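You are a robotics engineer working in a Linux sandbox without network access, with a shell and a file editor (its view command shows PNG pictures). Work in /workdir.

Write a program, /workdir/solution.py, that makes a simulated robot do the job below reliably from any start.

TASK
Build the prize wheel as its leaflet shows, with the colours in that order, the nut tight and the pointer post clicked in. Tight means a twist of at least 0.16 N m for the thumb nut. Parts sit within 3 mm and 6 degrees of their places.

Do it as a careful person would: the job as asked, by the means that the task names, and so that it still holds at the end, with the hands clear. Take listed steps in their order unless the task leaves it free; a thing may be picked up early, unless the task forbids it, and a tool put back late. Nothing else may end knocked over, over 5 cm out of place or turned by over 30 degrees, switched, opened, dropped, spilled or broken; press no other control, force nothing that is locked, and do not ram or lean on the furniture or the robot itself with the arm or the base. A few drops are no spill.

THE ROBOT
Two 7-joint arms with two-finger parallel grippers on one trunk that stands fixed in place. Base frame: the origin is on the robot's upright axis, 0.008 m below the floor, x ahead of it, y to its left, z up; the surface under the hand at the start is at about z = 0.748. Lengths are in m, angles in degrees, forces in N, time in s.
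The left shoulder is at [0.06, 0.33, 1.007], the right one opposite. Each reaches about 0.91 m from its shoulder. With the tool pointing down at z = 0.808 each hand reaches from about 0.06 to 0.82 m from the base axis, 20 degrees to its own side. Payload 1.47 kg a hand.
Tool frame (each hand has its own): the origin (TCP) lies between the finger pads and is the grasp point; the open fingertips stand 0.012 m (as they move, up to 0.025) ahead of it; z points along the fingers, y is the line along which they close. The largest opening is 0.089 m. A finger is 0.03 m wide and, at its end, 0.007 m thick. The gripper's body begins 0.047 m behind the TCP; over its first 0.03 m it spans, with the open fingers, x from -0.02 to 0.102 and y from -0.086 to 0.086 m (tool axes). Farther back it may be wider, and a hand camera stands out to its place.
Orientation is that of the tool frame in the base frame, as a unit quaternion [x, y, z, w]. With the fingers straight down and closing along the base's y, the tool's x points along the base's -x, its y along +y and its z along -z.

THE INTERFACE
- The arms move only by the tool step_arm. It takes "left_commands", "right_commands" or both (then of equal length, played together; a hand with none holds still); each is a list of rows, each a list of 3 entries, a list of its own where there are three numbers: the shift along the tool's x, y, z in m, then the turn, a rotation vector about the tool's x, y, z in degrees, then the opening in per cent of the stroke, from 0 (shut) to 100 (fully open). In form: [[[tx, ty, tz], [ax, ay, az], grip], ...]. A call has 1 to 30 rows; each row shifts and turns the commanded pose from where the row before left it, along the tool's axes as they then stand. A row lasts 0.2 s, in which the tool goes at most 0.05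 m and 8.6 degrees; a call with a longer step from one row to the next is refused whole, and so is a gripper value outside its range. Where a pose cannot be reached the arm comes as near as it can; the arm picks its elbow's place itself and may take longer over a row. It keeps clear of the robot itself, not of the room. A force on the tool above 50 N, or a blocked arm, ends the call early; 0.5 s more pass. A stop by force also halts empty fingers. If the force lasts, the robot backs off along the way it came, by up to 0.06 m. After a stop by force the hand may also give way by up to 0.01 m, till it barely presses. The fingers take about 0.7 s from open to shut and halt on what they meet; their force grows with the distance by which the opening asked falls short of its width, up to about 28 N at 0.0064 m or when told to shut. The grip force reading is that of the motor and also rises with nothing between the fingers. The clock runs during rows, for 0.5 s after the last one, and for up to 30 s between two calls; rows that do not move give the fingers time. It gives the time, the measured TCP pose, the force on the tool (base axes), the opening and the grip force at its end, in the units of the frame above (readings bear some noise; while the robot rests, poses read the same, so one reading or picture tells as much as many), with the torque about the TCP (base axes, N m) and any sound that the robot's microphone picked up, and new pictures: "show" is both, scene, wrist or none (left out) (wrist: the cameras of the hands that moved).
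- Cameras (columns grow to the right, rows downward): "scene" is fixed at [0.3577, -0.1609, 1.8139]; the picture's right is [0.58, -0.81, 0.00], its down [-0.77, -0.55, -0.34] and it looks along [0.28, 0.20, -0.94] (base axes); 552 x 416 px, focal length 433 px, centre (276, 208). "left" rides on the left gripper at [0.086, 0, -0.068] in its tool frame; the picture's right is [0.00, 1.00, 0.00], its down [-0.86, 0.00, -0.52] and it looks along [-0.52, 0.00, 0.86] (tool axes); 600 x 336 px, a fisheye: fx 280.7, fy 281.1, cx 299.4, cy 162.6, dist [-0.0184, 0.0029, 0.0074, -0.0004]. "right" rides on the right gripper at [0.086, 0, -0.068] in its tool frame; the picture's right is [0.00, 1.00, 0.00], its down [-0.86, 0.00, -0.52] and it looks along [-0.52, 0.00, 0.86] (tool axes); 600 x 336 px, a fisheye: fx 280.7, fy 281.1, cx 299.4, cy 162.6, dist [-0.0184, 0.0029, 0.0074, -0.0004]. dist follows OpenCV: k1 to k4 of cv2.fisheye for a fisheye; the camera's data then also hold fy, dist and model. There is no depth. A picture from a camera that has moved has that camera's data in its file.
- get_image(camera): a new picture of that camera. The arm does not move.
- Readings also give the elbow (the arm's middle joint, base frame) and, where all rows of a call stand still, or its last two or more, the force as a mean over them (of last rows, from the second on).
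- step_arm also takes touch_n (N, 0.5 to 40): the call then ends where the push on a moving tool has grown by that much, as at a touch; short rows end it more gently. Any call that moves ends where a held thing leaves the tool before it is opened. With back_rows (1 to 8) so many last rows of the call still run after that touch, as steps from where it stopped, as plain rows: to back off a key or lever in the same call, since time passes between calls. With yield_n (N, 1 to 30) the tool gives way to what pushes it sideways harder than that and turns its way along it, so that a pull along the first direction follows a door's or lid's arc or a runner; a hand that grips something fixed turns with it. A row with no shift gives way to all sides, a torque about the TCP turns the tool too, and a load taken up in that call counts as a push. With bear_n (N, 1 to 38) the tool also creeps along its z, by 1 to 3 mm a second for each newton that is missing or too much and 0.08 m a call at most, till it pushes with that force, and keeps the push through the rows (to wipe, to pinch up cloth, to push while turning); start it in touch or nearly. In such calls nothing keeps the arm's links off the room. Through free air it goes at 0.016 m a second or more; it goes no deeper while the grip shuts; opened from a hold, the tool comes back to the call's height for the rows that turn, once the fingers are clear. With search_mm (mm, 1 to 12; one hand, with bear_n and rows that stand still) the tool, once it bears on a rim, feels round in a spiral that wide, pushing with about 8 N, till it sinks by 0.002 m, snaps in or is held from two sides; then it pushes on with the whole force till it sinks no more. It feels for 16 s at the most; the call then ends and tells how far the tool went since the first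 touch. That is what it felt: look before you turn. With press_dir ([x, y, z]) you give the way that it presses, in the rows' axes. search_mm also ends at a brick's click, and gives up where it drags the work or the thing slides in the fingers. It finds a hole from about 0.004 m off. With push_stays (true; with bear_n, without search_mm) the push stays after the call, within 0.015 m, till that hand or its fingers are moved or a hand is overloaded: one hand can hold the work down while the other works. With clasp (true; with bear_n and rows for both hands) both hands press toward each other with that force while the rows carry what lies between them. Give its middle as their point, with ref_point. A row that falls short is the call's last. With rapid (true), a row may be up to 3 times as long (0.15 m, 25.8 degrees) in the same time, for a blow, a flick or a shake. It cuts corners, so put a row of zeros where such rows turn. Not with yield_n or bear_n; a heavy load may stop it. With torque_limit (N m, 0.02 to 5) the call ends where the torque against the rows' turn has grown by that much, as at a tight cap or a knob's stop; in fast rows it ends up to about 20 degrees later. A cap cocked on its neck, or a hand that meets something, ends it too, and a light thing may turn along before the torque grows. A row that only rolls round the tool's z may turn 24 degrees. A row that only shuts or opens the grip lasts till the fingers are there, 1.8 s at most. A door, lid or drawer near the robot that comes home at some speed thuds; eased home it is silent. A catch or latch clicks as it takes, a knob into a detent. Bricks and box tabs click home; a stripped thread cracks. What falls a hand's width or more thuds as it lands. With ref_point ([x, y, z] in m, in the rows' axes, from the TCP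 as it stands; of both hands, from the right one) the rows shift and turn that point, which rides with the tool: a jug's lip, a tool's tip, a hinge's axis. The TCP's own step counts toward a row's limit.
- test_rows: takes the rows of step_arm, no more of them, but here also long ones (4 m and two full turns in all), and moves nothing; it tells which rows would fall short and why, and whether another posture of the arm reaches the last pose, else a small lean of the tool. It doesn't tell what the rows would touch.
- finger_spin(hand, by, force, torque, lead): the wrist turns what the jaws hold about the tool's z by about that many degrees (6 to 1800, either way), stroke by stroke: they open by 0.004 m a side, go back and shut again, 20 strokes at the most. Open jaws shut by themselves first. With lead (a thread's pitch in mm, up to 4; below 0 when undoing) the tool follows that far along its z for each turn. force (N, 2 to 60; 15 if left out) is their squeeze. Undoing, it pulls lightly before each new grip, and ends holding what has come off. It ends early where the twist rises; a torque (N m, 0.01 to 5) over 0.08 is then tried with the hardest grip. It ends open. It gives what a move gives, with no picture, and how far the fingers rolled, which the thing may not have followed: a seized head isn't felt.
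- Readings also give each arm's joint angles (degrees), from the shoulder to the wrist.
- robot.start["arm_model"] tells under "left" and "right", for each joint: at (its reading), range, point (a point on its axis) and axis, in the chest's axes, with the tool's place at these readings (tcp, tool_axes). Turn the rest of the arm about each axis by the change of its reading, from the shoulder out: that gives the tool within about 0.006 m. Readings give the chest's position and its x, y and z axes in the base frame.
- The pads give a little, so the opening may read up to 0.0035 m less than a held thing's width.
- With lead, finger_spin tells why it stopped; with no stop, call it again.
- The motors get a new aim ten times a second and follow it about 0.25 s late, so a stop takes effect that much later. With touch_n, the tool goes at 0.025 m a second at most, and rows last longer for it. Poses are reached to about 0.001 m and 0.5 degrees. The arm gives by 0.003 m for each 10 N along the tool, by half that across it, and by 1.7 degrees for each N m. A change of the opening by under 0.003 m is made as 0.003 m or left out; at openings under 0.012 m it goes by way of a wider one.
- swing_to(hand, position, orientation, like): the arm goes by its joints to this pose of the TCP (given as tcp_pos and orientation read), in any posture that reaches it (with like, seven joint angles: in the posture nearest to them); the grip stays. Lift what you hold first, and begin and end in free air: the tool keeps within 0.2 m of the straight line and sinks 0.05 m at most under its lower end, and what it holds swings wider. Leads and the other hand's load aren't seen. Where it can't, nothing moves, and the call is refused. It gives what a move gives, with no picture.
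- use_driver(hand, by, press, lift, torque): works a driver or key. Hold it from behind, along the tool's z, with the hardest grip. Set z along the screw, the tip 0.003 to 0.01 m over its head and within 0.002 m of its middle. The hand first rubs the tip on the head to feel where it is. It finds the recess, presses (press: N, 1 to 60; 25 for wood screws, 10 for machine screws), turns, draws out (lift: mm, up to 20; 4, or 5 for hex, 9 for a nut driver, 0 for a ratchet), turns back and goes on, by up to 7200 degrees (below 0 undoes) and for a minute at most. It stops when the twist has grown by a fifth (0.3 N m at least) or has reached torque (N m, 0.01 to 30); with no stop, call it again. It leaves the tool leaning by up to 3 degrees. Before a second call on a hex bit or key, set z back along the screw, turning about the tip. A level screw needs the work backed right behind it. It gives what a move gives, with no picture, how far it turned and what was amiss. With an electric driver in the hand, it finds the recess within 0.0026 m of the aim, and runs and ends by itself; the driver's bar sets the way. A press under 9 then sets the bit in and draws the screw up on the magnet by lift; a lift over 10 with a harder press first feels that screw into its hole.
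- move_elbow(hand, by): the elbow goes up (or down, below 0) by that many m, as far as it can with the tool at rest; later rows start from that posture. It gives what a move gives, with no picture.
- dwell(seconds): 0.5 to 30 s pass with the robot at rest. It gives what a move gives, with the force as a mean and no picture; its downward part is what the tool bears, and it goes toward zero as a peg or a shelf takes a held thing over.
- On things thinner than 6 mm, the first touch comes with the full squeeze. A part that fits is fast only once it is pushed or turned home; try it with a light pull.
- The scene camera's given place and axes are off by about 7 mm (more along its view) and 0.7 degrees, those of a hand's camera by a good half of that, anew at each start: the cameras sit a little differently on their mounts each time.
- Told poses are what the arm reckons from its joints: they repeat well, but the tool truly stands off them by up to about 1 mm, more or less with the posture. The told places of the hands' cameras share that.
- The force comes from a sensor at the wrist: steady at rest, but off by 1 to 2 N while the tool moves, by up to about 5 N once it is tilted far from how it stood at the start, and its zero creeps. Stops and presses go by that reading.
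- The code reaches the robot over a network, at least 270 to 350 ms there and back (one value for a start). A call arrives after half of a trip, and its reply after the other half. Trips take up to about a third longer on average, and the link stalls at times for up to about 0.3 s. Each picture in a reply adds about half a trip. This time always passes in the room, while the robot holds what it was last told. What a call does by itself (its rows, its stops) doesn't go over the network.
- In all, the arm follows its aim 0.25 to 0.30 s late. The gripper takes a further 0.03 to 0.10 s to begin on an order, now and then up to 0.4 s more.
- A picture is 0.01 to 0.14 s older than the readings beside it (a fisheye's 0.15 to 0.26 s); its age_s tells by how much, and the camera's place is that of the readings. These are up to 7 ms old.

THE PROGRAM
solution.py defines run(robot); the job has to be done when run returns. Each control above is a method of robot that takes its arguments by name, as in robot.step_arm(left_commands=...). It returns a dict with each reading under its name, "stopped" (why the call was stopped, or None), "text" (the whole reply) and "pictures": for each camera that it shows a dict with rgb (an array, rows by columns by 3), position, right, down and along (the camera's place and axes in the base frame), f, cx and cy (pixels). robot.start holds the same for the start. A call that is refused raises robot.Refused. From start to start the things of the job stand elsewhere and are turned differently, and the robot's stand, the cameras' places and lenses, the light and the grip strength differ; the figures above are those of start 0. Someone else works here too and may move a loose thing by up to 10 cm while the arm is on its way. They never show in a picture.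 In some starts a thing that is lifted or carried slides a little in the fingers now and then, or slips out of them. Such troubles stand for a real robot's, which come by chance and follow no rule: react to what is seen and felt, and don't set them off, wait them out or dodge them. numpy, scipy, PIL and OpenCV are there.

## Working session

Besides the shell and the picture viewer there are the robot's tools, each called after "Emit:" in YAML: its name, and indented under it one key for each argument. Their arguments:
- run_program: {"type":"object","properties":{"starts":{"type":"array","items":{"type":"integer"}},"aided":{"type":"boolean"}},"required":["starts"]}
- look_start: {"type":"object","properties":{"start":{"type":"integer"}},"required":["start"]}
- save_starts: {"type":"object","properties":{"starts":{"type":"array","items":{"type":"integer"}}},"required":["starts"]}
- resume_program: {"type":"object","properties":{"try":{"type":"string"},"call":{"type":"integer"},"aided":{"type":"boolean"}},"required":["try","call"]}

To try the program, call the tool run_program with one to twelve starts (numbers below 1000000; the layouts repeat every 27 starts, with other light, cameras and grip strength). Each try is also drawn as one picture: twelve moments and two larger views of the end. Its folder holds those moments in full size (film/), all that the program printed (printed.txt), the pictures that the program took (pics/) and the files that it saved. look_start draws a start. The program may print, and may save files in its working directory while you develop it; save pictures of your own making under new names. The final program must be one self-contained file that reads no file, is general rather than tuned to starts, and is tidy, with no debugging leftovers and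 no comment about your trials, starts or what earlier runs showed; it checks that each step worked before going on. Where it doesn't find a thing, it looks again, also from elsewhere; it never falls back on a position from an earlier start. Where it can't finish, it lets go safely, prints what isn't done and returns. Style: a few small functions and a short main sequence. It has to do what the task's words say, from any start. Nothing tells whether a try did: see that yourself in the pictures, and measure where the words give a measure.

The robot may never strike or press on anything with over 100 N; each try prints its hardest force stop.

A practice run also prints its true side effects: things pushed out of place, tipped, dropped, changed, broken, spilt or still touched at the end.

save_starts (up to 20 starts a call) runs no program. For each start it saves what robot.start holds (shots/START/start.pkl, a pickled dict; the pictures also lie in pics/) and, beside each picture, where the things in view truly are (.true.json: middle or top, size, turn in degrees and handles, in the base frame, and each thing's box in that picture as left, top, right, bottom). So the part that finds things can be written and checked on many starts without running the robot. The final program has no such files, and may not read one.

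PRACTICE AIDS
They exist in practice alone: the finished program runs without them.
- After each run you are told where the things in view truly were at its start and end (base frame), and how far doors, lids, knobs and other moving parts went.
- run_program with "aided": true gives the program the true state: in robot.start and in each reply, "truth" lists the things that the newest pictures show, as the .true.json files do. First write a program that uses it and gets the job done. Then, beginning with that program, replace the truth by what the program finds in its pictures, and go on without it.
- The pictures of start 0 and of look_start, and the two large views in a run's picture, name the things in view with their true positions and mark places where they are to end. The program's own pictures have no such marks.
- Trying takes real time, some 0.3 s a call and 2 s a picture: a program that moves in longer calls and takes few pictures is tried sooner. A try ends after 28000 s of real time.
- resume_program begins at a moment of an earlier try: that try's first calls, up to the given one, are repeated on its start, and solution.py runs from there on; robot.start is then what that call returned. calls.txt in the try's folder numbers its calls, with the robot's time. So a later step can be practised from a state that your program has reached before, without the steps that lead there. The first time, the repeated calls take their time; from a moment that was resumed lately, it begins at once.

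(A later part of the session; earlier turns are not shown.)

View /workdir/v/a.png

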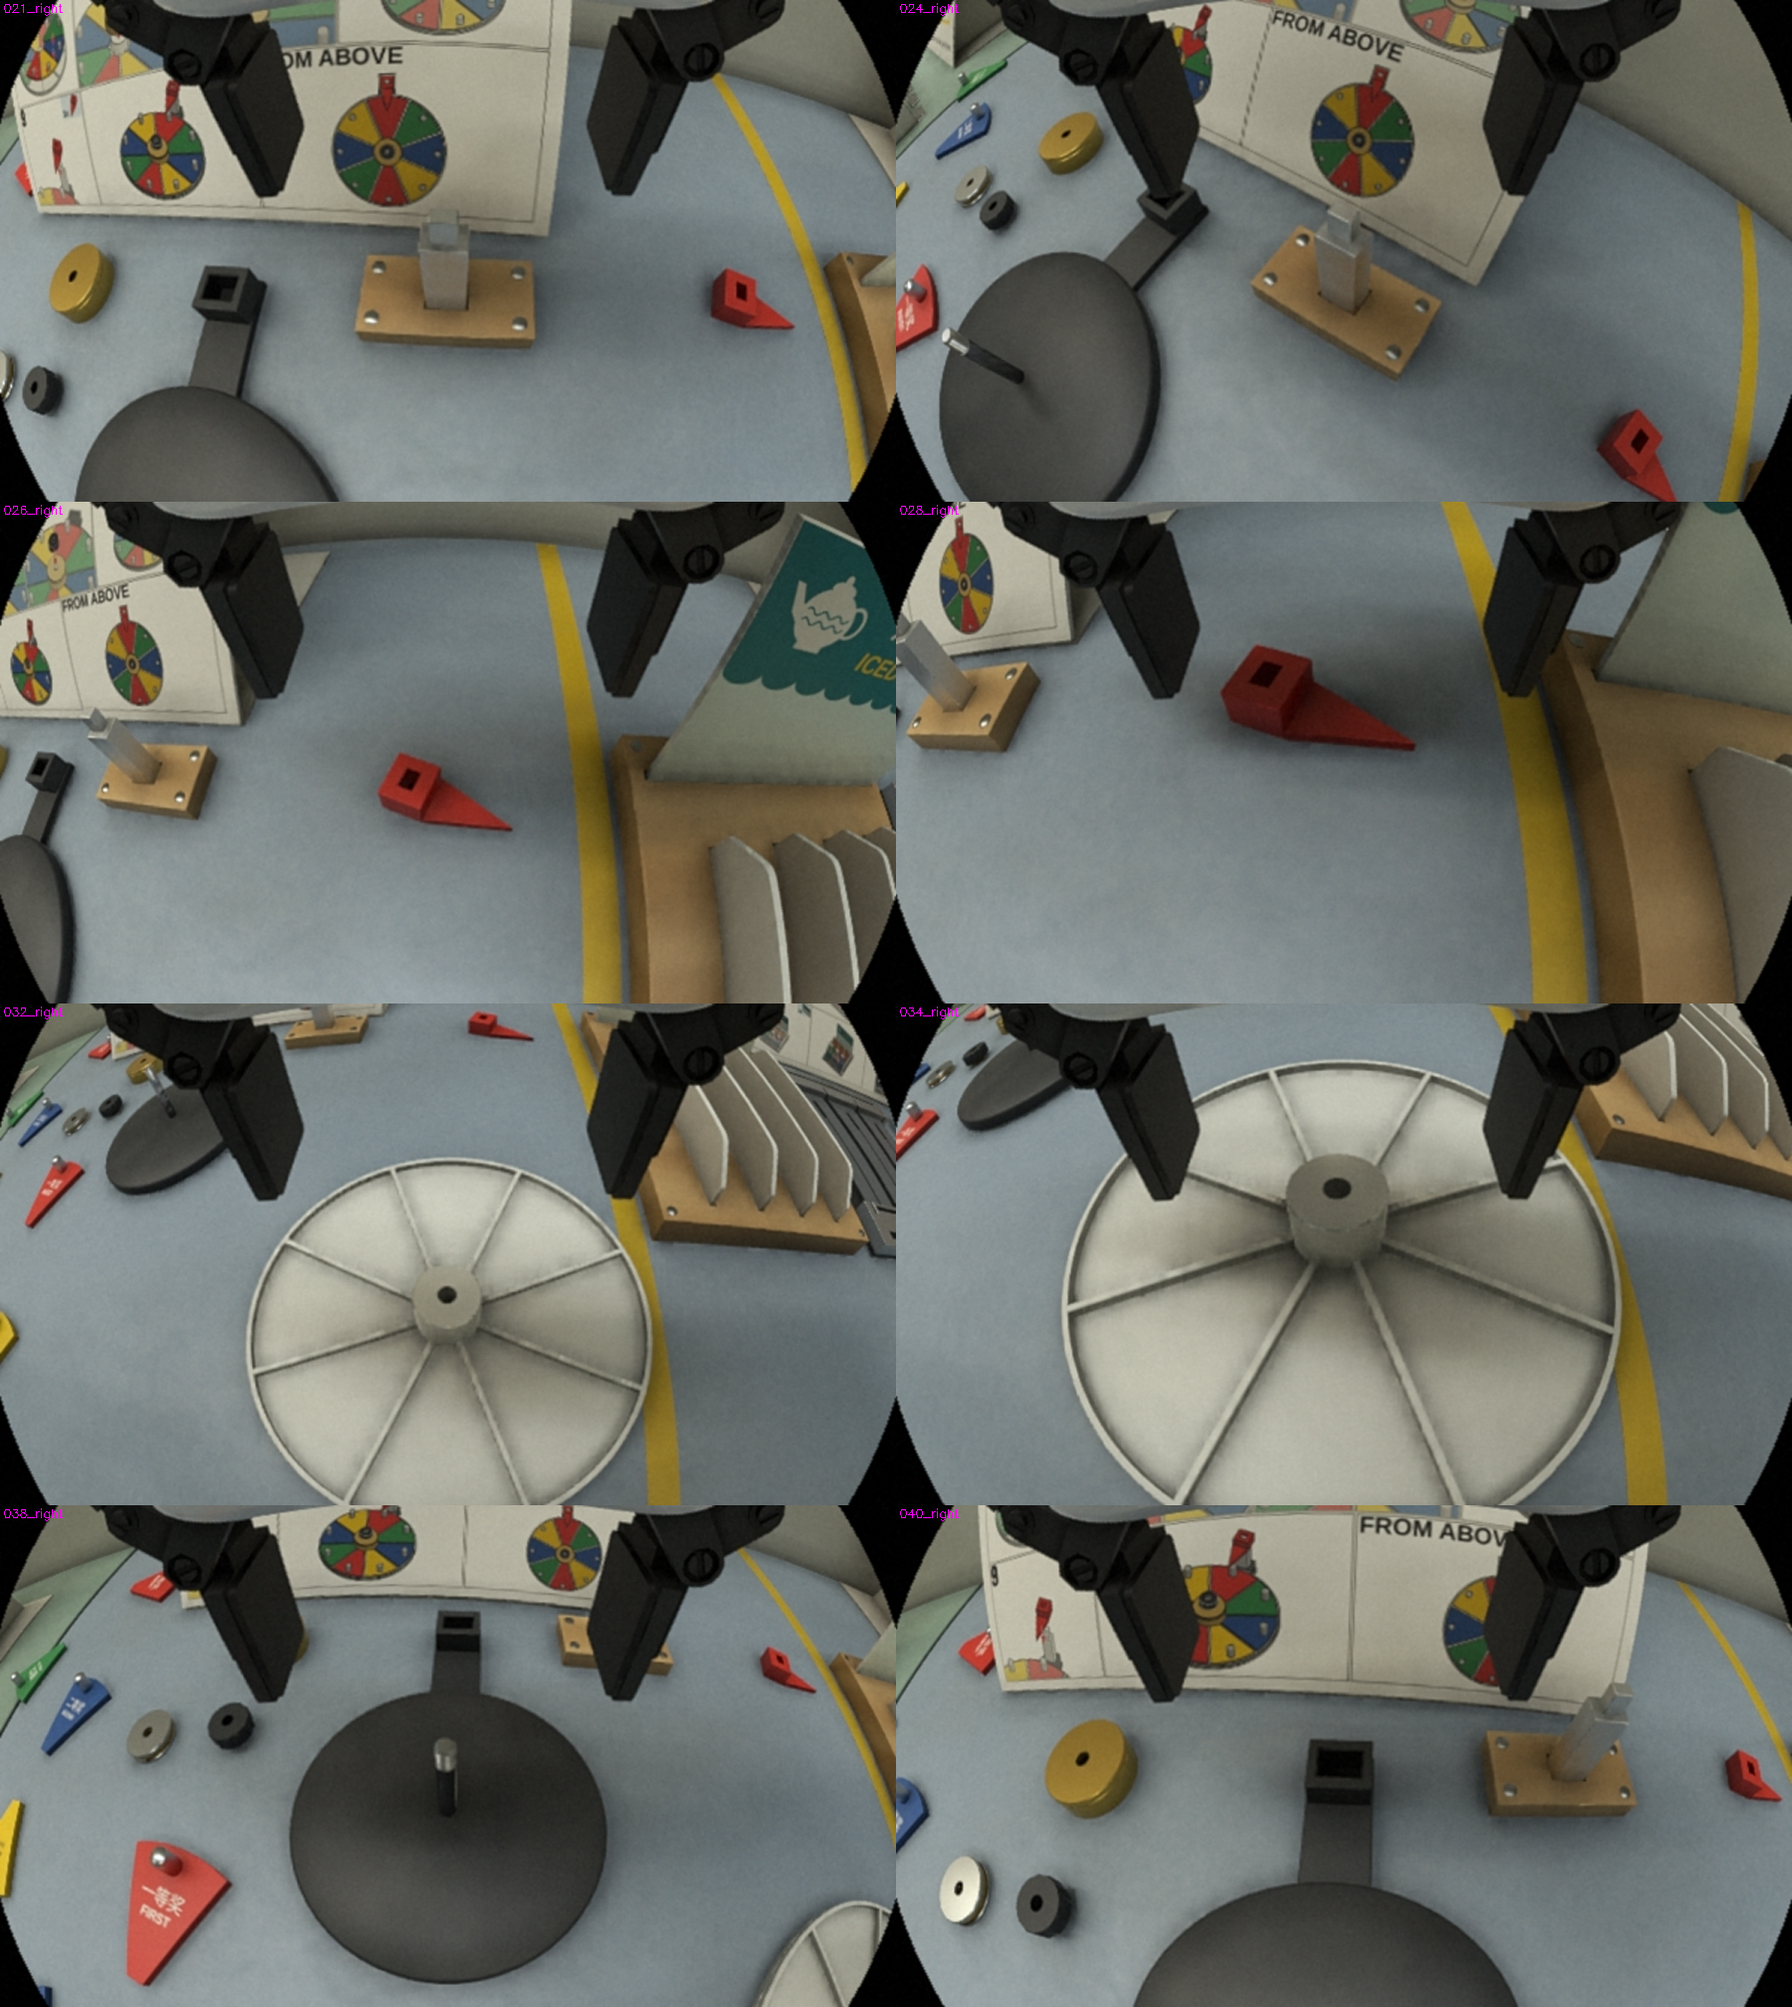

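View /workdir/v/b.png

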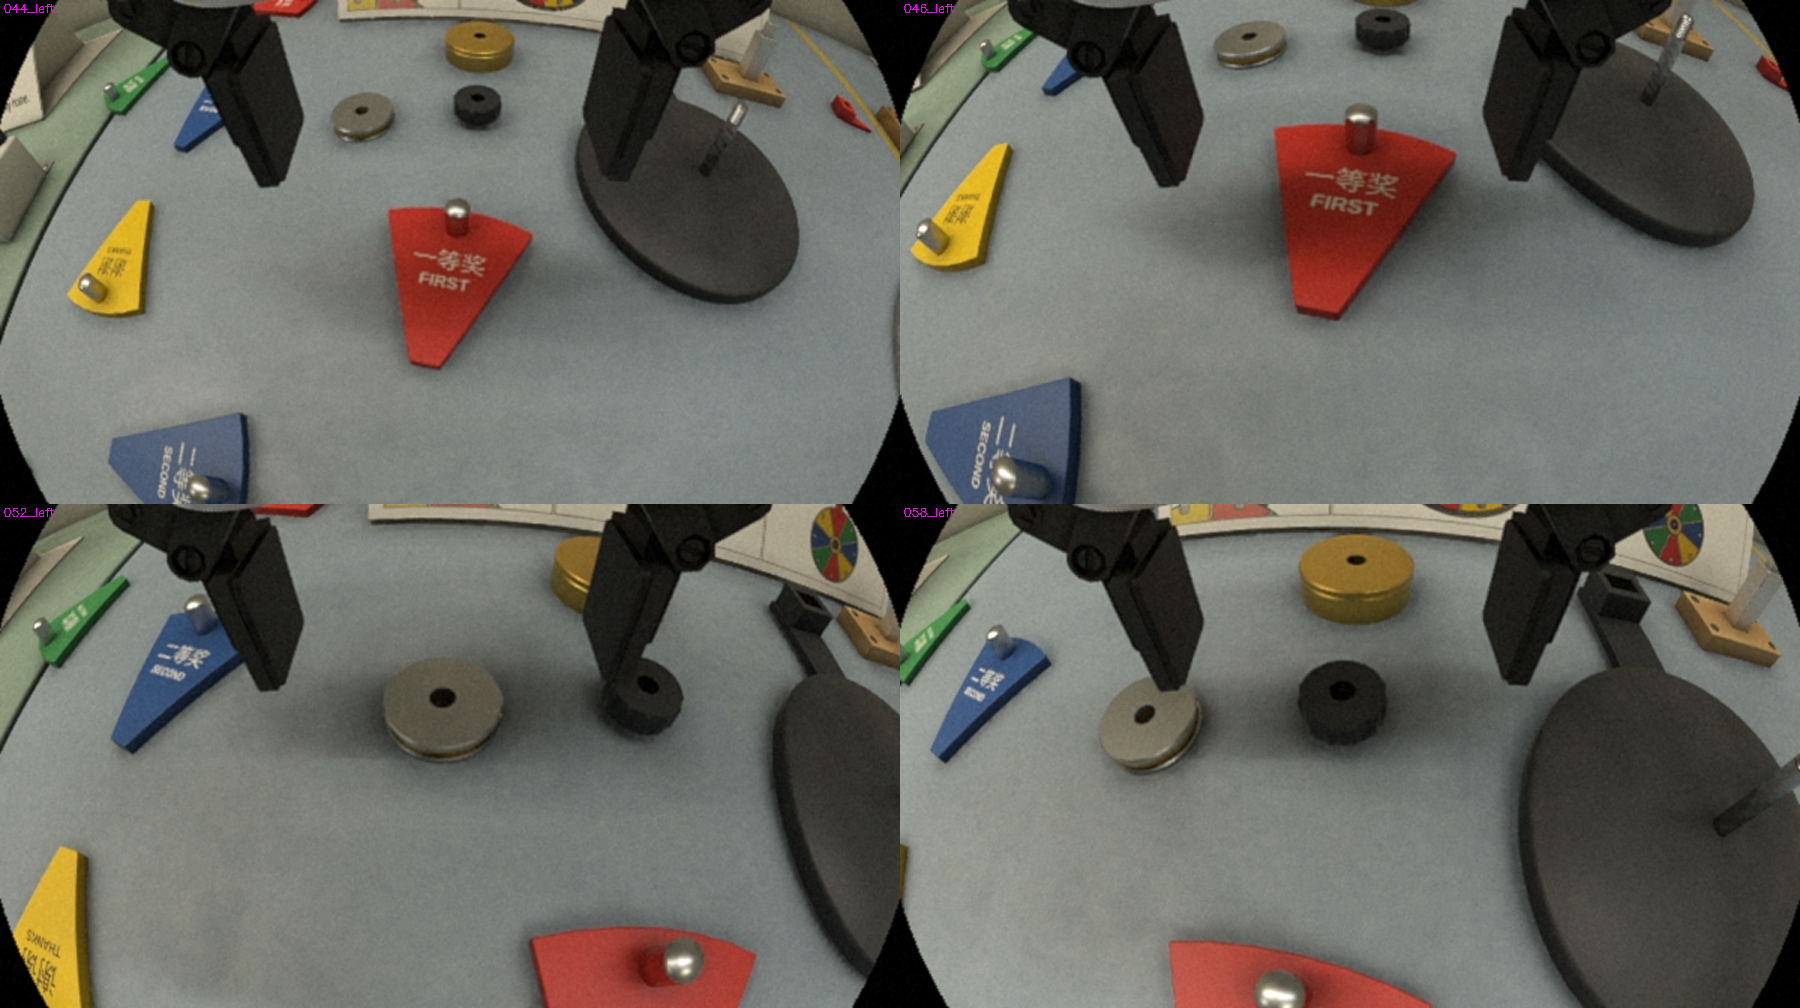

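```bash
cd /workdir && cat > lib0.py <<'E'
import numpy as np, cv2, pickle
from scipy.spatial.transform import Rotation as Rot
np.set_printoptions(suppress=True, precision=4, linewidth=200)
SH = {'left': np.array([0.06, 0.33, 1.007]), 'right': np.array([0.06, -0.33, 1.007])}
def wrap(a): return (a + 180) % 360 - 180
def down(yaw=0.0, tilt=0.0):
    return Rot.from_euler('ZXY', [yaw, 180, tilt], degrees=True)
def split(R):
    z = R.apply([0, 0, 1.]); ax = np.cross([0, 0, -1.], z); n = np.linalg.norm(ax)
    lean = ax / max(n, 1e-9) * np.arctan2(n, -z[2])
    x = (Rot.from_rotvec(-lean) * R).apply([1., 0, 0])
    return np.degrees(np.arctan2(x[1], x[0])), lean
def tip(w): return np.sqrt(0.055**2 - (w / 2 - 0.009)**2) - 0.030

class Arm:
    def __init__(s, robot, hand):
        s.robot, s.hand = robot, hand
        s.read(robot.start); s.grip = min(100,s.width/0.0888*100) if s.r[hand+'_grasp_force']<5 else 0
    def az(s, p): return np.degrees(np.arctan2(p[1] - SH[s.hand][1], p[0] - SH[s.hand][0]))
    def read(s, r):
        s.r = r
        s.p = np.array(r[s.hand + '_tcp_pos']); s.R = Rot.from_quat(r[s.hand + '_orientation'])
        s.width = r[s.hand + '_grip_width']; s.force = np.array(r[s.hand + '_ft_force'])
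        s.joints = r[s.hand + '_joint angles']
    def rows(s, p, R, grip, step=0.045, turn=7.5):
        p = np.array(p); y0, l0 = split(s.R); y1, l1 = split(R)
        j7 = s.joints[6] * (1 if s.hand == 'left' else -1)
        y0 = s.az(s.p) + j7 + wrap(y0 - s.az(s.p) - j7); y1 = s.az(p) + wrap(y1 - s.az(p))
        n = int(max(1, np.ceil(np.linalg.norm(p - s.p) / step), np.ceil(np.hypot(y1 - y0, np.degrees(np.linalg.norm(l1 - l0))) / turn)))
        Rs = [Rot.from_rotvec(l0 + (l1 - l0) * i / n) * down(y0 + (y1 - y0) * i / n) for i in range(n + 1)]
        return [[a.inv().apply((p - s.p) / n).tolist(), (a.inv() * b).as_rotvec(degrees=True).tolist(), grip] for a, b in zip(Rs, Rs[1:])]
    def step(s, rows, **kw):
        for i in range(0, len(rows), 30):
            r = s.robot.step_arm(**{s.hand + '_commands': rows[i:i+30]}, **kw); s.read(r)
        return r
    def go(s, p, R=None, grip=None, step=0.045, say=True, **kw):
        R = s.R if R is None else R
        if grip is not None: s.grip = grip
        r = s.step(s.rows(p, R, s.grip, step), **kw)
        if say: print(s.hand[0], 't', r['time_s'], 'to', np.round(p, 4), 'err', np.round((s.p - p) * 1000, 1), np.round((R.inv() * s.R).as_rotvec(degrees=True), 1), 'F', s.force, 'w', s.width, r['stopped'], np.round(s.joints).astype(int))
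        return r
    def still(s, n=2, **kw):
        return s.step([[[0, 0, 0], [0, 0, 0], s.grip]] * n, **kw)
    def look(s):
        return s.robot.get_image(camera=s.hand)
def extra(r):
    return [l for l in r['text'].split('\n') if not l.startswith(('left_', 'right_', 'chest', 'time_s'))]
E
cat lib0.py > solution.py; cat >> solution.py <<'E'

def run(robot):
    L, R = Arm(robot, 'left'), Arm(robot, 'right')
    log = []
    def around(A, c, h, views):
        for rel, tilt in views:
            Rt = down(A.az(c) + rel, tilt)
            A.go(np.array(c) + [0, 0, h], Rt, say=False); A.still(2); A.look()
            log.append((A.hand, A.p, A.R.as_quat(), A.joints))
    p = np.array([0.42, -0.12, 0.85]); Rt = down(30)
    R.go(p + [0, 0, .1], Rt)
    R.go(p, Rt)
    for i in range(3):
        R.still(); print('still', np.round((R.p - p) * 1000, 1))
    for i in range(4): R.go(p, Rt)
    for d in (0.0003, 0.0003, 0.0003, -0.0005, -0.0005, 0.001, 0.002, -0.003):
        q = R.p.copy(); R.step([[R.R.inv().apply([d, 0, 0]).tolist(), [0, 0, 0], 100]]); print('step', d, np.round((R.p - q) * 1000, 1))
    for g in (100, 60, 35, 0):
        R.go([0.42, -0.12, 0.785], Rt, grip=g)
        r = R.go([0.42, -0.12, 0.75], Rt, step=0.002, touch_n=3); print(extra(r))
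        R.still(); print(R.p, R.force)
    R.go([0.42, -0.12, 0.85], Rt, grip=100)
    V = [(-150, 0), (-75, 0), (0, 0), (0, 30), (75, 0), (150, 0)]
    around(R, [0.433, -0.308, 0.775], 0.05, V)
    R.go(R.p + [0, 0, .06])
    around(R, [0.61, -0.066, 0.818], 0.05, V[::-1])
    around(R, [0.735, -0.073, 0.77], 0.06, [(0, 30), (-40, 25), (40, 25), (150, -15)])
    R.go(R.p + [-0.02, 0, .05])
    around(R, [0.739, -0.183, 0.821], 0.035, [(150, -10), (75, 0), (0, 10), (0, 30), (-75, 0), (-150, -10)])
    around(R, [0.728, -0.359, 0.764], 0.10, [(0, 10)])
    around(R, [0.728, -0.359, 0.764], 0.04, [(0, 0), (0, 30), (75, 0), (150, 0)])
    R.go(R.p + [0, 0, .15])
    R.go([0.35, -0.35, 1.0], down(0, 0))
    L.go([0.547, 0.088, 0.95], down(0, 0))
    around(L, [0.56, 0.088, 0.773], 0.03, [(0, 30), (0, 0), (75, 0), (150, 0)])
    L.go(L.p + [0, 0, .05])
    around(L, [0.56, 0.088, 0.773], 0.08, V[::-1])
    around(L, [0.665, 0.105, 0.76], 0.04, V)
    around(L, [0.743, 0.061, 0.766], 0.04, [(150, -15), (0, 15), (0, 30)])
    L.go([0.61, -0.066, 0.9], down(-30, 0))
    around(L, [0.61, -0.066, 0.818], 0.05, V)
    L.go([0.55, 0.2, 1.05], down(0, 31)); L.look()
    L.go([0.75, 0.2, 1.05], down(0, 31)); L.look()
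    print(robot.test_rows(left_commands=[[[0.3, 0, 0.3], [0, 0, 0], 100]]))
    print(robot.test_rows(left_commands=[[[0.0, 0, 0.03], [0, 0, 0], 100]]))
    pickle.dump(log, open('log.pkl', 'wb'))
E
```

```text
(no output)
```

Emit:
run_program:
  starts: [0]
  aided: true

```text
start 0: the program ran to its end; ended at 310 s after 199 calls; force stops 0; side effects: none; picture: runs/004_start0/film.png
truly, at the start (base frame, m): spindle foot middle [0.64, -0.068, 0.783], turned -93.0 degrees; thrust bearing middle [0.664, 0.139, 0.753], turned -163.0 degrees; ribbed disc middle [0.433, -0.308, 0.762], turned -92.0 degrees; red prize wedge middle [0.547, 0.088, 0.761], turned -103.0 degrees; yellow prize wedge middle [0.376, 0.072, 0.761], turned -106.0 degrees; blue prize wedge middle [0.449, 0.213, 0.761], turned 175.0 degrees; green prize wedge middle [0.766, 0.387, 0.761], turned 53.0 degrees; red prize wedge middle [0.877, 0.259, 0.761], turned 175.0 degrees; yellow prize wedge middle [0.566, 0.288, 0.761], turned 85.0 degrees; blue prize wedge middle [0.691, 0.262, 0.761], turned -111.0 degrees; green prize wedge middle [0.388, 0.347, 0.761], turned 73.0 degrees; hub cover middle [0.743, 0.061, 0.757], turned -18.0 degrees; red pointer middle [0.728, -0.359, 0.756], turned -22.0 degrees; thumb nut middle [0.666, 0.067, 0.756], turned 179.0 degrees; pointer post middle [0.739, -0.183, 0.787], turned -93.0 degrees
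truly, at the end (base frame, m): spindle foot middle [0.64, -0.068, 0.783], turned -93.0 degrees; thrust bearing middle [0.664, 0.139, 0.753], turned -163.0 degrees; ribbed disc middle [0.433, -0.308, 0.762], turned -92.0 degrees; red prize wedge middle [0.547, 0.088, 0.761], turned -103.0 degrees; yellow prize wedge middle [0.376, 0.072, 0.761], turned -106.0 degrees; blue prize wedge middle [0.449, 0.213, 0.761], turned 175.0 degrees; green prize wedge middle [0.766, 0.387, 0.761], turned 53.0 degrees; red prize wedge middle [0.877, 0.259, 0.761], turned 175.0 degrees; yellow prize wedge middle [0.566, 0.288, 0.761], turned 85.0 degrees; blue prize wedge middle [0.691, 0.262, 0.761], turned -111.0 degrees; green prize wedge middle [0.388, 0.347, 0.761], turned 73.0 degrees; hub cover middle [0.743, 0.061, 0.757], turned -18.0 degrees; red pointer middle [0.728, -0.359, 0.756], turned -22.0 degrees; thumb nut middle [0.666, 0.067, 0.756], turned 179.0 degrees; pointer post middle [0.739, -0.183, 0.787], turned -93.0 degrees; prize wheel leaflet middle [0.891, -0.034, 0.881], turned -95.0 degrees
 'foot_top_z': [0.748, 1.013]}], 'pictures': {}}
{'stopped': None, 'text': 'every row is in reach', 'every row is in reach': '', 'truth': [{'name': 'spindle foot', 'centre': [0.64, -0.068, 0.783], 'size': [0.16, 0.221, 0.07], 'yaw': -93.0, 'tilt': 0, 'foot_top_z': [0.748, 0.818]}, {'name': 'thrust bearing', 'centre': [0.664, 0.139, 0.753], 'size': [0.04, 0.04, 0.01], 'yaw': -163.0, 'tilt': 0, 'foot_top_z': [0.748, 0.758]}, {'name': 'ribbed disc', 'centre': [0.433, -0.308, 0.762], 'size': [0.21, 0.21, 0.027], 'yaw': -92.0, 'tilt': 0, 'foot_top_z': [0.748, 0.775]}, {'name': 'red prize wedge', 'centre': [0.547, 0.088, 0.761], 'size': [0.074, 0.08, 0.025], 'yaw': -103.0, 'tilt': 0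, 'foot_top_z': [0.748, 0.773]}, {'name': 'yellow prize wedge', 'centre': [0.376, 0.072, 0.761], 'size': [0.074, 0.08, 0.025], 'yaw': -106.0, 'tilt': 0, 'foot_top_z': [0.748, 0.773]}, {'name': 'blue prize wedge', 'centre': [0.449, 0.213, 0.761], 'size': [0.074, 0.08, 0.025], 'yaw': 175.0, 'tilt': 0, 'foot_top_z': [0.748, 0.773]}, {'name': 'green prize wedge', 'centre': [0.766, 0.387, 0.761], 'size': [0.074, 0.08, 0.025], 'yaw': 53.0, 'tilt': 0, 'foot_top_z': [0.748, 0.773]}, {'name': 'red prize wedge', 'centre': [0.877, 0.259, 0.761], 'size': [0.074, 0.08, 0.025], 'yaw': 175.0, 'tilt': 0, 'foot_top_z': [0.748, 0.773]}, {'name': 'yellow prize wedge', 'centre': [0.566, 0.288, 0.761], 'size': [0.074, 0.08, 0.025], 'yaw': 85.0, 'tilt': 0, 'foot_top_z': [0.748, 0.773]}, {'name': 'blue prize wedge', 'centre': [0.691, 0.262, 0.761], 'size': [0.074, 0.08, 0.025], 'yaw': -111.0, 'tilt': 0, 'foot_top_z': [0.748, 0.773]}, {'name': 'green prize wedge', 'centre': [0.388, 0.347, 0.761], 'size': [0.074, 0.08, 0.025], 'yaw': 73.0, 'tilt': 0, 'foot_top_z': [0.748, 0.773]}, {'name': 'hub cover', 'centre': [0.743, 0.061, 0.757], 'size': [0.052, 0.052, 0.018], 'yaw': -18.0, 'tilt': 0, 'foot_top_z': [0.748, 0.766]}, {'name': 'red pointer', 'centre': [0.728, -0.359, 0.756], 'size': [0.024, 0.063, 0.016], 'yaw': -22.0, 'tilt': 0, 'foot_top_z': [0.748, 0.764]}, {'name': 'thumb nut', 'centre': [0.666, 0.067, 0.756], 'size': [0.03, 0.03, 0.016], 'yaw': 179.0, 'tilt': 0, 'foot_top_z': [0.748, 0.764]}, {'name': 'pointer post', 'centre': [0.739, -0.183, 0.787], 'size': [0.018, 0.013, 0.069], 'yaw': -93.0, 'tilt': 0, 'foot_top_z': [0.752, 0.821]}, {'name': 'prize wheel leaflet', 'centre': [0.891, -0.034, 0.881], 'size': [0.42, 0.193, 0.265], 'yaw': -95.0, 'tilt': 0, 'foot_top_z': [0.748, 1.013]}], 'pictures':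 {}}
```

```bash
cd /workdir/runs/004_start0 && cut -c1-420 printed.txt; ls . ; ls pics | grep png | tr '\n' ' '; python3 -c "
import pickle,numpy as np
for l in pickle.load(open('log.pkl','rb')): print(l[0][0],l[1].round(2),np.round(l[3]).astype(int))
" | awk 'NR%2==1'
```

```text
r t 4.7 to [ 0.42 -0.12  0.95] err [0.1 0.2 0.5] [-0.2 -0.2 -0. ] F [-0.2 -0.2  0. ] w 0.0888 None [ 38  -9  -7 129  -2  60   2]
r t 6.1 to [ 0.42 -0.12  0.85] err [ 0.8  0.  -0.3] [-0.1 -0.1 -0.1] F [-0.2  0.1 -0.1] w 0.0888 None [ 37   1  -7 138   0  42   0]
still [-0.1  0.4 -0.2]
still [-0.2  0.4 -0.2]
still [-0.2  0.4 -0.2]
r t 10.9 to [ 0.42 -0.12  0.85] err [ 0.3 -0.4 -0.3] [ 0.4 -0.   0.5] F [-0.2  0.1  0. ] w 0.0888 None [ 37   0  -7 138   1  42   0]
r t 11.9 to [ 0.42 -0.12  0.85] err [-0.3  0.3  0.4] [-0.2 -0.1 -0.1] F [-0.3  0.2 -0.2] w 0.0888 None [ 37   0  -7 138   0  42   0]
r t 12.9 to [ 0.42 -0.12  0.85] err [ 0.5 -0.6 -0.5] [-0.1 -0.  -0.1] F [-0.3  0.   0.1] w 0.0888 None [ 37   0  -7 138   0  42   0]
r t 13.9 to [ 0.42 -0.12  0.85] err [-0.5  0.2  0.5] [ 0.4  0.5 -0.1] F [ 0.  -0.1  0. ] w 0.0888 None [ 37   0  -7 138   1  41   0]
step 0.0003 [1.  0.4 0. ]
step 0.0003 [0. 0. 0.]
step 0.0003 [0. 0. 0.]
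step -0.0005 [0. 0. 0.]
step -0.0005 [0. 0. 0.]
step 0.001 [0. 0. 0.]
step 0.002 [2.7 0.6 0.1]
step -0.003 [-3.2 -0.7 -0.4]
r t 23.2 to [ 0.42  -0.12   0.785] err [0.  0.1 0.7] [-0.1 -0.  -0.3] F [-0.4  0.2  0.3] w 0.0888 None [ 37   9  -6 140   2  31  -1]
r t 27.0 to [ 0.42 -0.12  0.75] err [-0.4  0.2 10.2] [ 0.  -0.   0.3] F [-0.2  0.   0.5] w 0.0888 stopped in row 15 (right hand): the force on the tool changed by as much as was asked; the commanded pose now lies on the row's line, as far along as the tool got [ 40  14  -9 140   5  26  -3]
["right joints allow a turn about the tool's z of: [220.0, -220.0]", "stopped in row 15 (right hand): the force on the tool changed by as much as was asked; the commanded pose now lies on the row's line, as far along as the tool got"]
[ 0.4196 -0.1198  0.7603] [-0.2  0.1  0.2]
r t 29.8 to [ 0.42  -0.12   0.785] err [ 0.2 -0.5 -0.3] [ 0.  -0.1 -0.3] F [-0.1 -0.1  0. ] w 0.0527 None [ 40  10 -10 140   3  31  -2]
r t 32.5 to [ 0.42 -0.12  0.75] err [ 0.5 -0.2 20.3] [ 0.  -0.1 -0.3] F [-0.2 -0.5  0.6] w 0.0527 stopped in row 10 (right hand): the force on the tool changed by as much as was asked; the commanded pose now lies on the row's line, as far along as the tool got [ 40  12  -9 140   4  28  -3]
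["right joints allow a turn about the tool's z of: [220.0, -180.0]", "stopped in row 10 (right hand): the force on the tool changed by as much as was asked; the commanded pose now lies on the row's line, as far along as the tool got"]
[ 0.4205 -0.1202  0.7703] [-0.2 -0.2  0.6]
r t 35.4 to [ 0.42  -0.12   0.785] err [-0.2 -0.4 -0.5] [ 0.  -0.1  0.3] F [-0.1 -0.1  0. ] w 0.0309 None [ 40  10 -10 140   3  31  -2]
r t 38.0 to [ 0.42 -0.12  0.75] err [ 0.  -0.5 22.9] [ 0.  -0.1  0.3] F [-0.2 -0.1  0.1] w 0.0309 stopped in row 9 (right hand): the force on the tool changed by as much as was asked; the commanded pose now lies on the row's line, as far along as the tool got [ 40  12  -9 140   4  29  -2]
["right joints allow a turn about the tool's z of: [220.0, -180.0]", "stopped in row 9 (right hand): the force on the tool changed by as much as was asked; the commanded pose now lies on the row's line, as far along as the tool got"]
[ 0.42   -0.1205  0.7728] [-0.3  0.   0.3]
r t 40.8 to [ 0.42  -0.12   0.785] err [-0.8  0.4 -0.6] [ 0.   0.4 -0.3] F [-0.4  0.   0. ] w 0.0 None [ 40  10  -9 140   3  30  -2]
r t 43.4 to [ 0.42 -0.12  0.75] err [-0.2  0.5 22.3] [ 0.   0.4 -0.3] F [-0.2 -0.1  0.3] w 0.0 stopped in row 9 (right hand): the force on the tool changed by as much as was asked; the commanded pose now lies on the row's line, as far along as the tool got [ 39  12  -9 140   4  28  -3]
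["right joints allow a turn about the tool's z of: [220.0, -180.0]", "stopped in row 9 (right hand): the force on the tool changed by as much as was asked; the commanded pose now lies on the row's line, as far along as the tool got"]
[ 0.4197 -0.1195  0.7723] [-0.3 -0.2  0. ]
r t 45.8 to [ 0.42 -0.12  0.85] err [-0.4 -0.1 -0.1] [-0.  -0.4  0.3] F [-0.4  0.2 -0.4] w 0.0888 None [ 40   0  -9 138   0  42   0]
r t 76.4 to [ 0.4333 -0.3082  0.885 ] err [-0.5 -0.2 -0.4] [-0.1 -0.1  0. ] F [-0.2 -0.2 -0.1] w 0.0888 None [  55  -18  -51  143  -19   50 -135]
r t 126.3 to [ 0.7156 -0.0732  0.8805] err [-1.1 -0.4  0.2] [-0.3 -0.2 -0.2] F [-0.2 -0.3  0. ] w 0.0888 None [  55   54  -51   73   38   57 -166]
r t 177.8 to [ 0.728  -0.3589  0.9536] err [ 0.   0.3 -0.4] [ 0.  -0.  -0.1] F [-0.1 -0.1  0. ] w 0.0888 None [  20   53  -49   53   37   87 -164]
r t 183.4 to [ 0.35 -0.35  1.  ] err [ 0.3  0.3 -0.2] [-0.1  0.1 -0.1] F [0.1 0.  0.2] w 0.0888 None [ 104   65 -133  140   42   94  -48]
l t 189.0 to [0.547 0.088 0.95 ] err [ 0.5  0.9 -0.4] [ 0.1 -0.2 -0.2] F [-0.7  0.6 -0.5] w 0.0888 None [ 63  20 -42 100  14  66  17]
l t 206.9 to [0.5604 0.0875 0.8532] err [-0.8 -0.4 -0.1] [-0.1 -0.1 -0. ] F [ 0.2  0.5 -0.4] w 0.0888 None [ 78  42 -63 103  42  62 123]
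l t 273.4 to [ 0.61  -0.066  0.9  ] err [0.7 0.3 0.1] [ 0.4  0.1 -0.5] F [-1.   0.2 -1.1] w 0.0888 None [ 57  55 -43  57  34  80  -8]
l t 306.0 to [0.55 0.2  1.05] err [ 0.8 -0.5 -0.2] [-0.2 -0.1  0.2] F [ 0.3  0.4 -1.2] w 0.0888 None [ 135   27 -124  129   25   38   -2]
l t 308.6 to [0.75 0.2  1.05] err [ 0.1  1.  -0.3] [ 0.1 -0.3 -0.1] F [-0.5  0.3 -1.2] w 0.0888 None [ 52  33 -53  84  29  46  -4]
{'stopped': None, 'text': 'left hand would fall short: row 1 (row 1: the arm is stretched; short by 0.311 m and 0.0 degrees; no clear posture reaches the last pose from here)', 'left hand would fall short': 'row 1 (row 1: the arm is stretched; short by 0.311 m and 0.0 degrees; no clear posture reaches the last pose from here)', 'truth': [{'name': 'spindle foot', 'centre': [0.64, -0.068, 0.783], 'size': [0.16, 0.221, 
{'stopped': None, 'text': 'every row is in reach', 'every row is in reach': '', 'truth': [{'name': 'spindle foot', 'centre': [0.64, -0.068, 0.783], 'size': [0.16, 0.221, 0.07], 'yaw': -93.0, 'tilt': 0, 'foot_top_z': [0.748, 0.818]}, {'name': 'thrust bearing', 'centre': [0.664, 0.139, 0.753], 'size': [0.04, 0.04, 0.01], 'yaw': -163.0, 'tilt': 0, 'foot_top_z': [0.748, 0.758]}, {'name': 'ribbed disc', 'centre': [0.433, 
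calls.txt
film
film.png
log.pkl
pics
printed.txt
solution.py
000_left.png 000_right.png 000_scene.png 042_right.png 046_right.png 049_right.png 053_right.png 057_right.png 060_right.png 066_right.png 069_right.png 073_right.png 076_right.png 080_right.png 084_right.png 088_right.png 091_right.png 095_right.png 099_right.png 103_right.png 107_right.png 110_right.png 114_right.png 117_right.png 121_right.png 124_right.png 128_right.png 131_right.png 135_right.png 138_right.png 145_left.png 149_left.png 152_left.png 156_left.png 160_left.png 163_left.png 167_left.png 170_left.png 173_left.png 177_left.png 180_left.png 183_left.png 187_left.png 190_left.png 193_left.png 197_left.png 200_left.png 203_left.png 206_left.png 211_left.png 214_left.png 218_left.png 221_left.png 224_left.png 227_left.png 230_left.png 232_left.png r [ 0.43 -0.31  0.83] [ 18  -4 -15 148  -2  36 151]
r [ 0.43 -0.31  0.83] [ 22  -4 -19 148  -2  36   2]
r [ 0.43 -0.31  0.83] [ 51  -6 -49 148  -7  36 -70]
r [ 0.61 -0.07  0.87] [  54   38  -36   88   24   62 -165]
r [ 0.61 -0.07  0.87] [ 82  36 -58 116  69  26 -48]
r [ 0.61 -0.07  0.87] [ 72  57 -70  85  54  76  46]
r [ 0.73 -0.07  0.83] [ 62  60 -57  86  76  39 -41]
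r [ 0.74 -0.07  0.83] [ 46  58 -47  74  70  58 -78]
r [ 0.74 -0.18  0.85] [  44   57  -51   71   41   62 -167]
r [ 0.74 -0.18  0.86] [ 48  63 -64  72  60  68 -26]
r [ 0.74 -0.18  0.86] [ 37  70 -66  50  60  86  56]
r [ 0.73 -0.36  0.86] [ 40  59 -66  81  60  66 -29]
r [ 0.73 -0.36  0.8 ] [ 47  58 -59 100  86  36 -52]
r [ 0.73 -0.36  0.8 ] [  24   60  -46   68   42   68 -169]
l [0.56 0.09 0.8 ] [ 56  33 -33 107  24  47 -16]
l [0.56 0.09 0.8 ] [ 75  47 -59 104  47  57 120]
l [0.56 0.09 0.85] [ 70  34 -51 104  31  57  55]
l [0.56 0.09 0.85] [ 60  29 -38 105  22  54 -14]
l [0.56 0.09 0.85] [  37   24  -12  106    6   51 -154]
l [0.66 0.11 0.8 ] [ 39  48 -26  79  22  58 -87]
l [0.67 0.1  0.8 ] [ 48  38 -26 108  58  12 -44]
l [0.66 0.1  0.8 ] [ 57  62 -59  77  54  70 124]
l [0.74 0.06 0.81] [ 46  62 -42  66  46  52 -20]
l [ 0.61 -0.07  0.87] [  46   50  -19   61   16   71 -158]
l [ 0.61 -0.07  0.87] [ 58  55 -42  61  35  75 -15]
l [ 0.61 -0.07  0.87] [ 62  59 -52  61  44  78  57]
```

```bash
cd /workdir && cat > crop.py <<'E'
import sys,cv2,numpy as np
# crop.py out cols scale x0 y0 x1 y1 files...
out,cols,sc=sys.argv[1],int(sys.argv[2]),float(sys.argv[3]); x0,y0,x1,y1=map(int,sys.argv[4:8])
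ims=[]
for f in sys.argv[8:]:
    im=cv2.imread(f)[y0:y1,x0:x1][::-1,::-1]
    im=cv2.resize(im,None,fx=sc,fy=sc,interpolation=cv2.INTER_CUBIC)
    im=((im/255.)**0.75*255).astype(np.uint8)
    cv2.putText(im,f.split('/')[-1][:-4],(3,12),0,0.4,(255,0,255),1)
    ims.append(im)
while len(ims)%cols: ims.append(ims[0]*0)
cv2.imwrite(out,np.vstack([np.hstack(ims[i:i+cols]) for i in range(0,len(ims),cols)]))
E
P=runs/004_start0/pics; python3 crop.py v/a.png 4 2 190 40 410 290 $P/{066,069,073,076,084,088,091,095,099,103,107,110,114,117,121,124}_right.png
```

```text
(no output)
```

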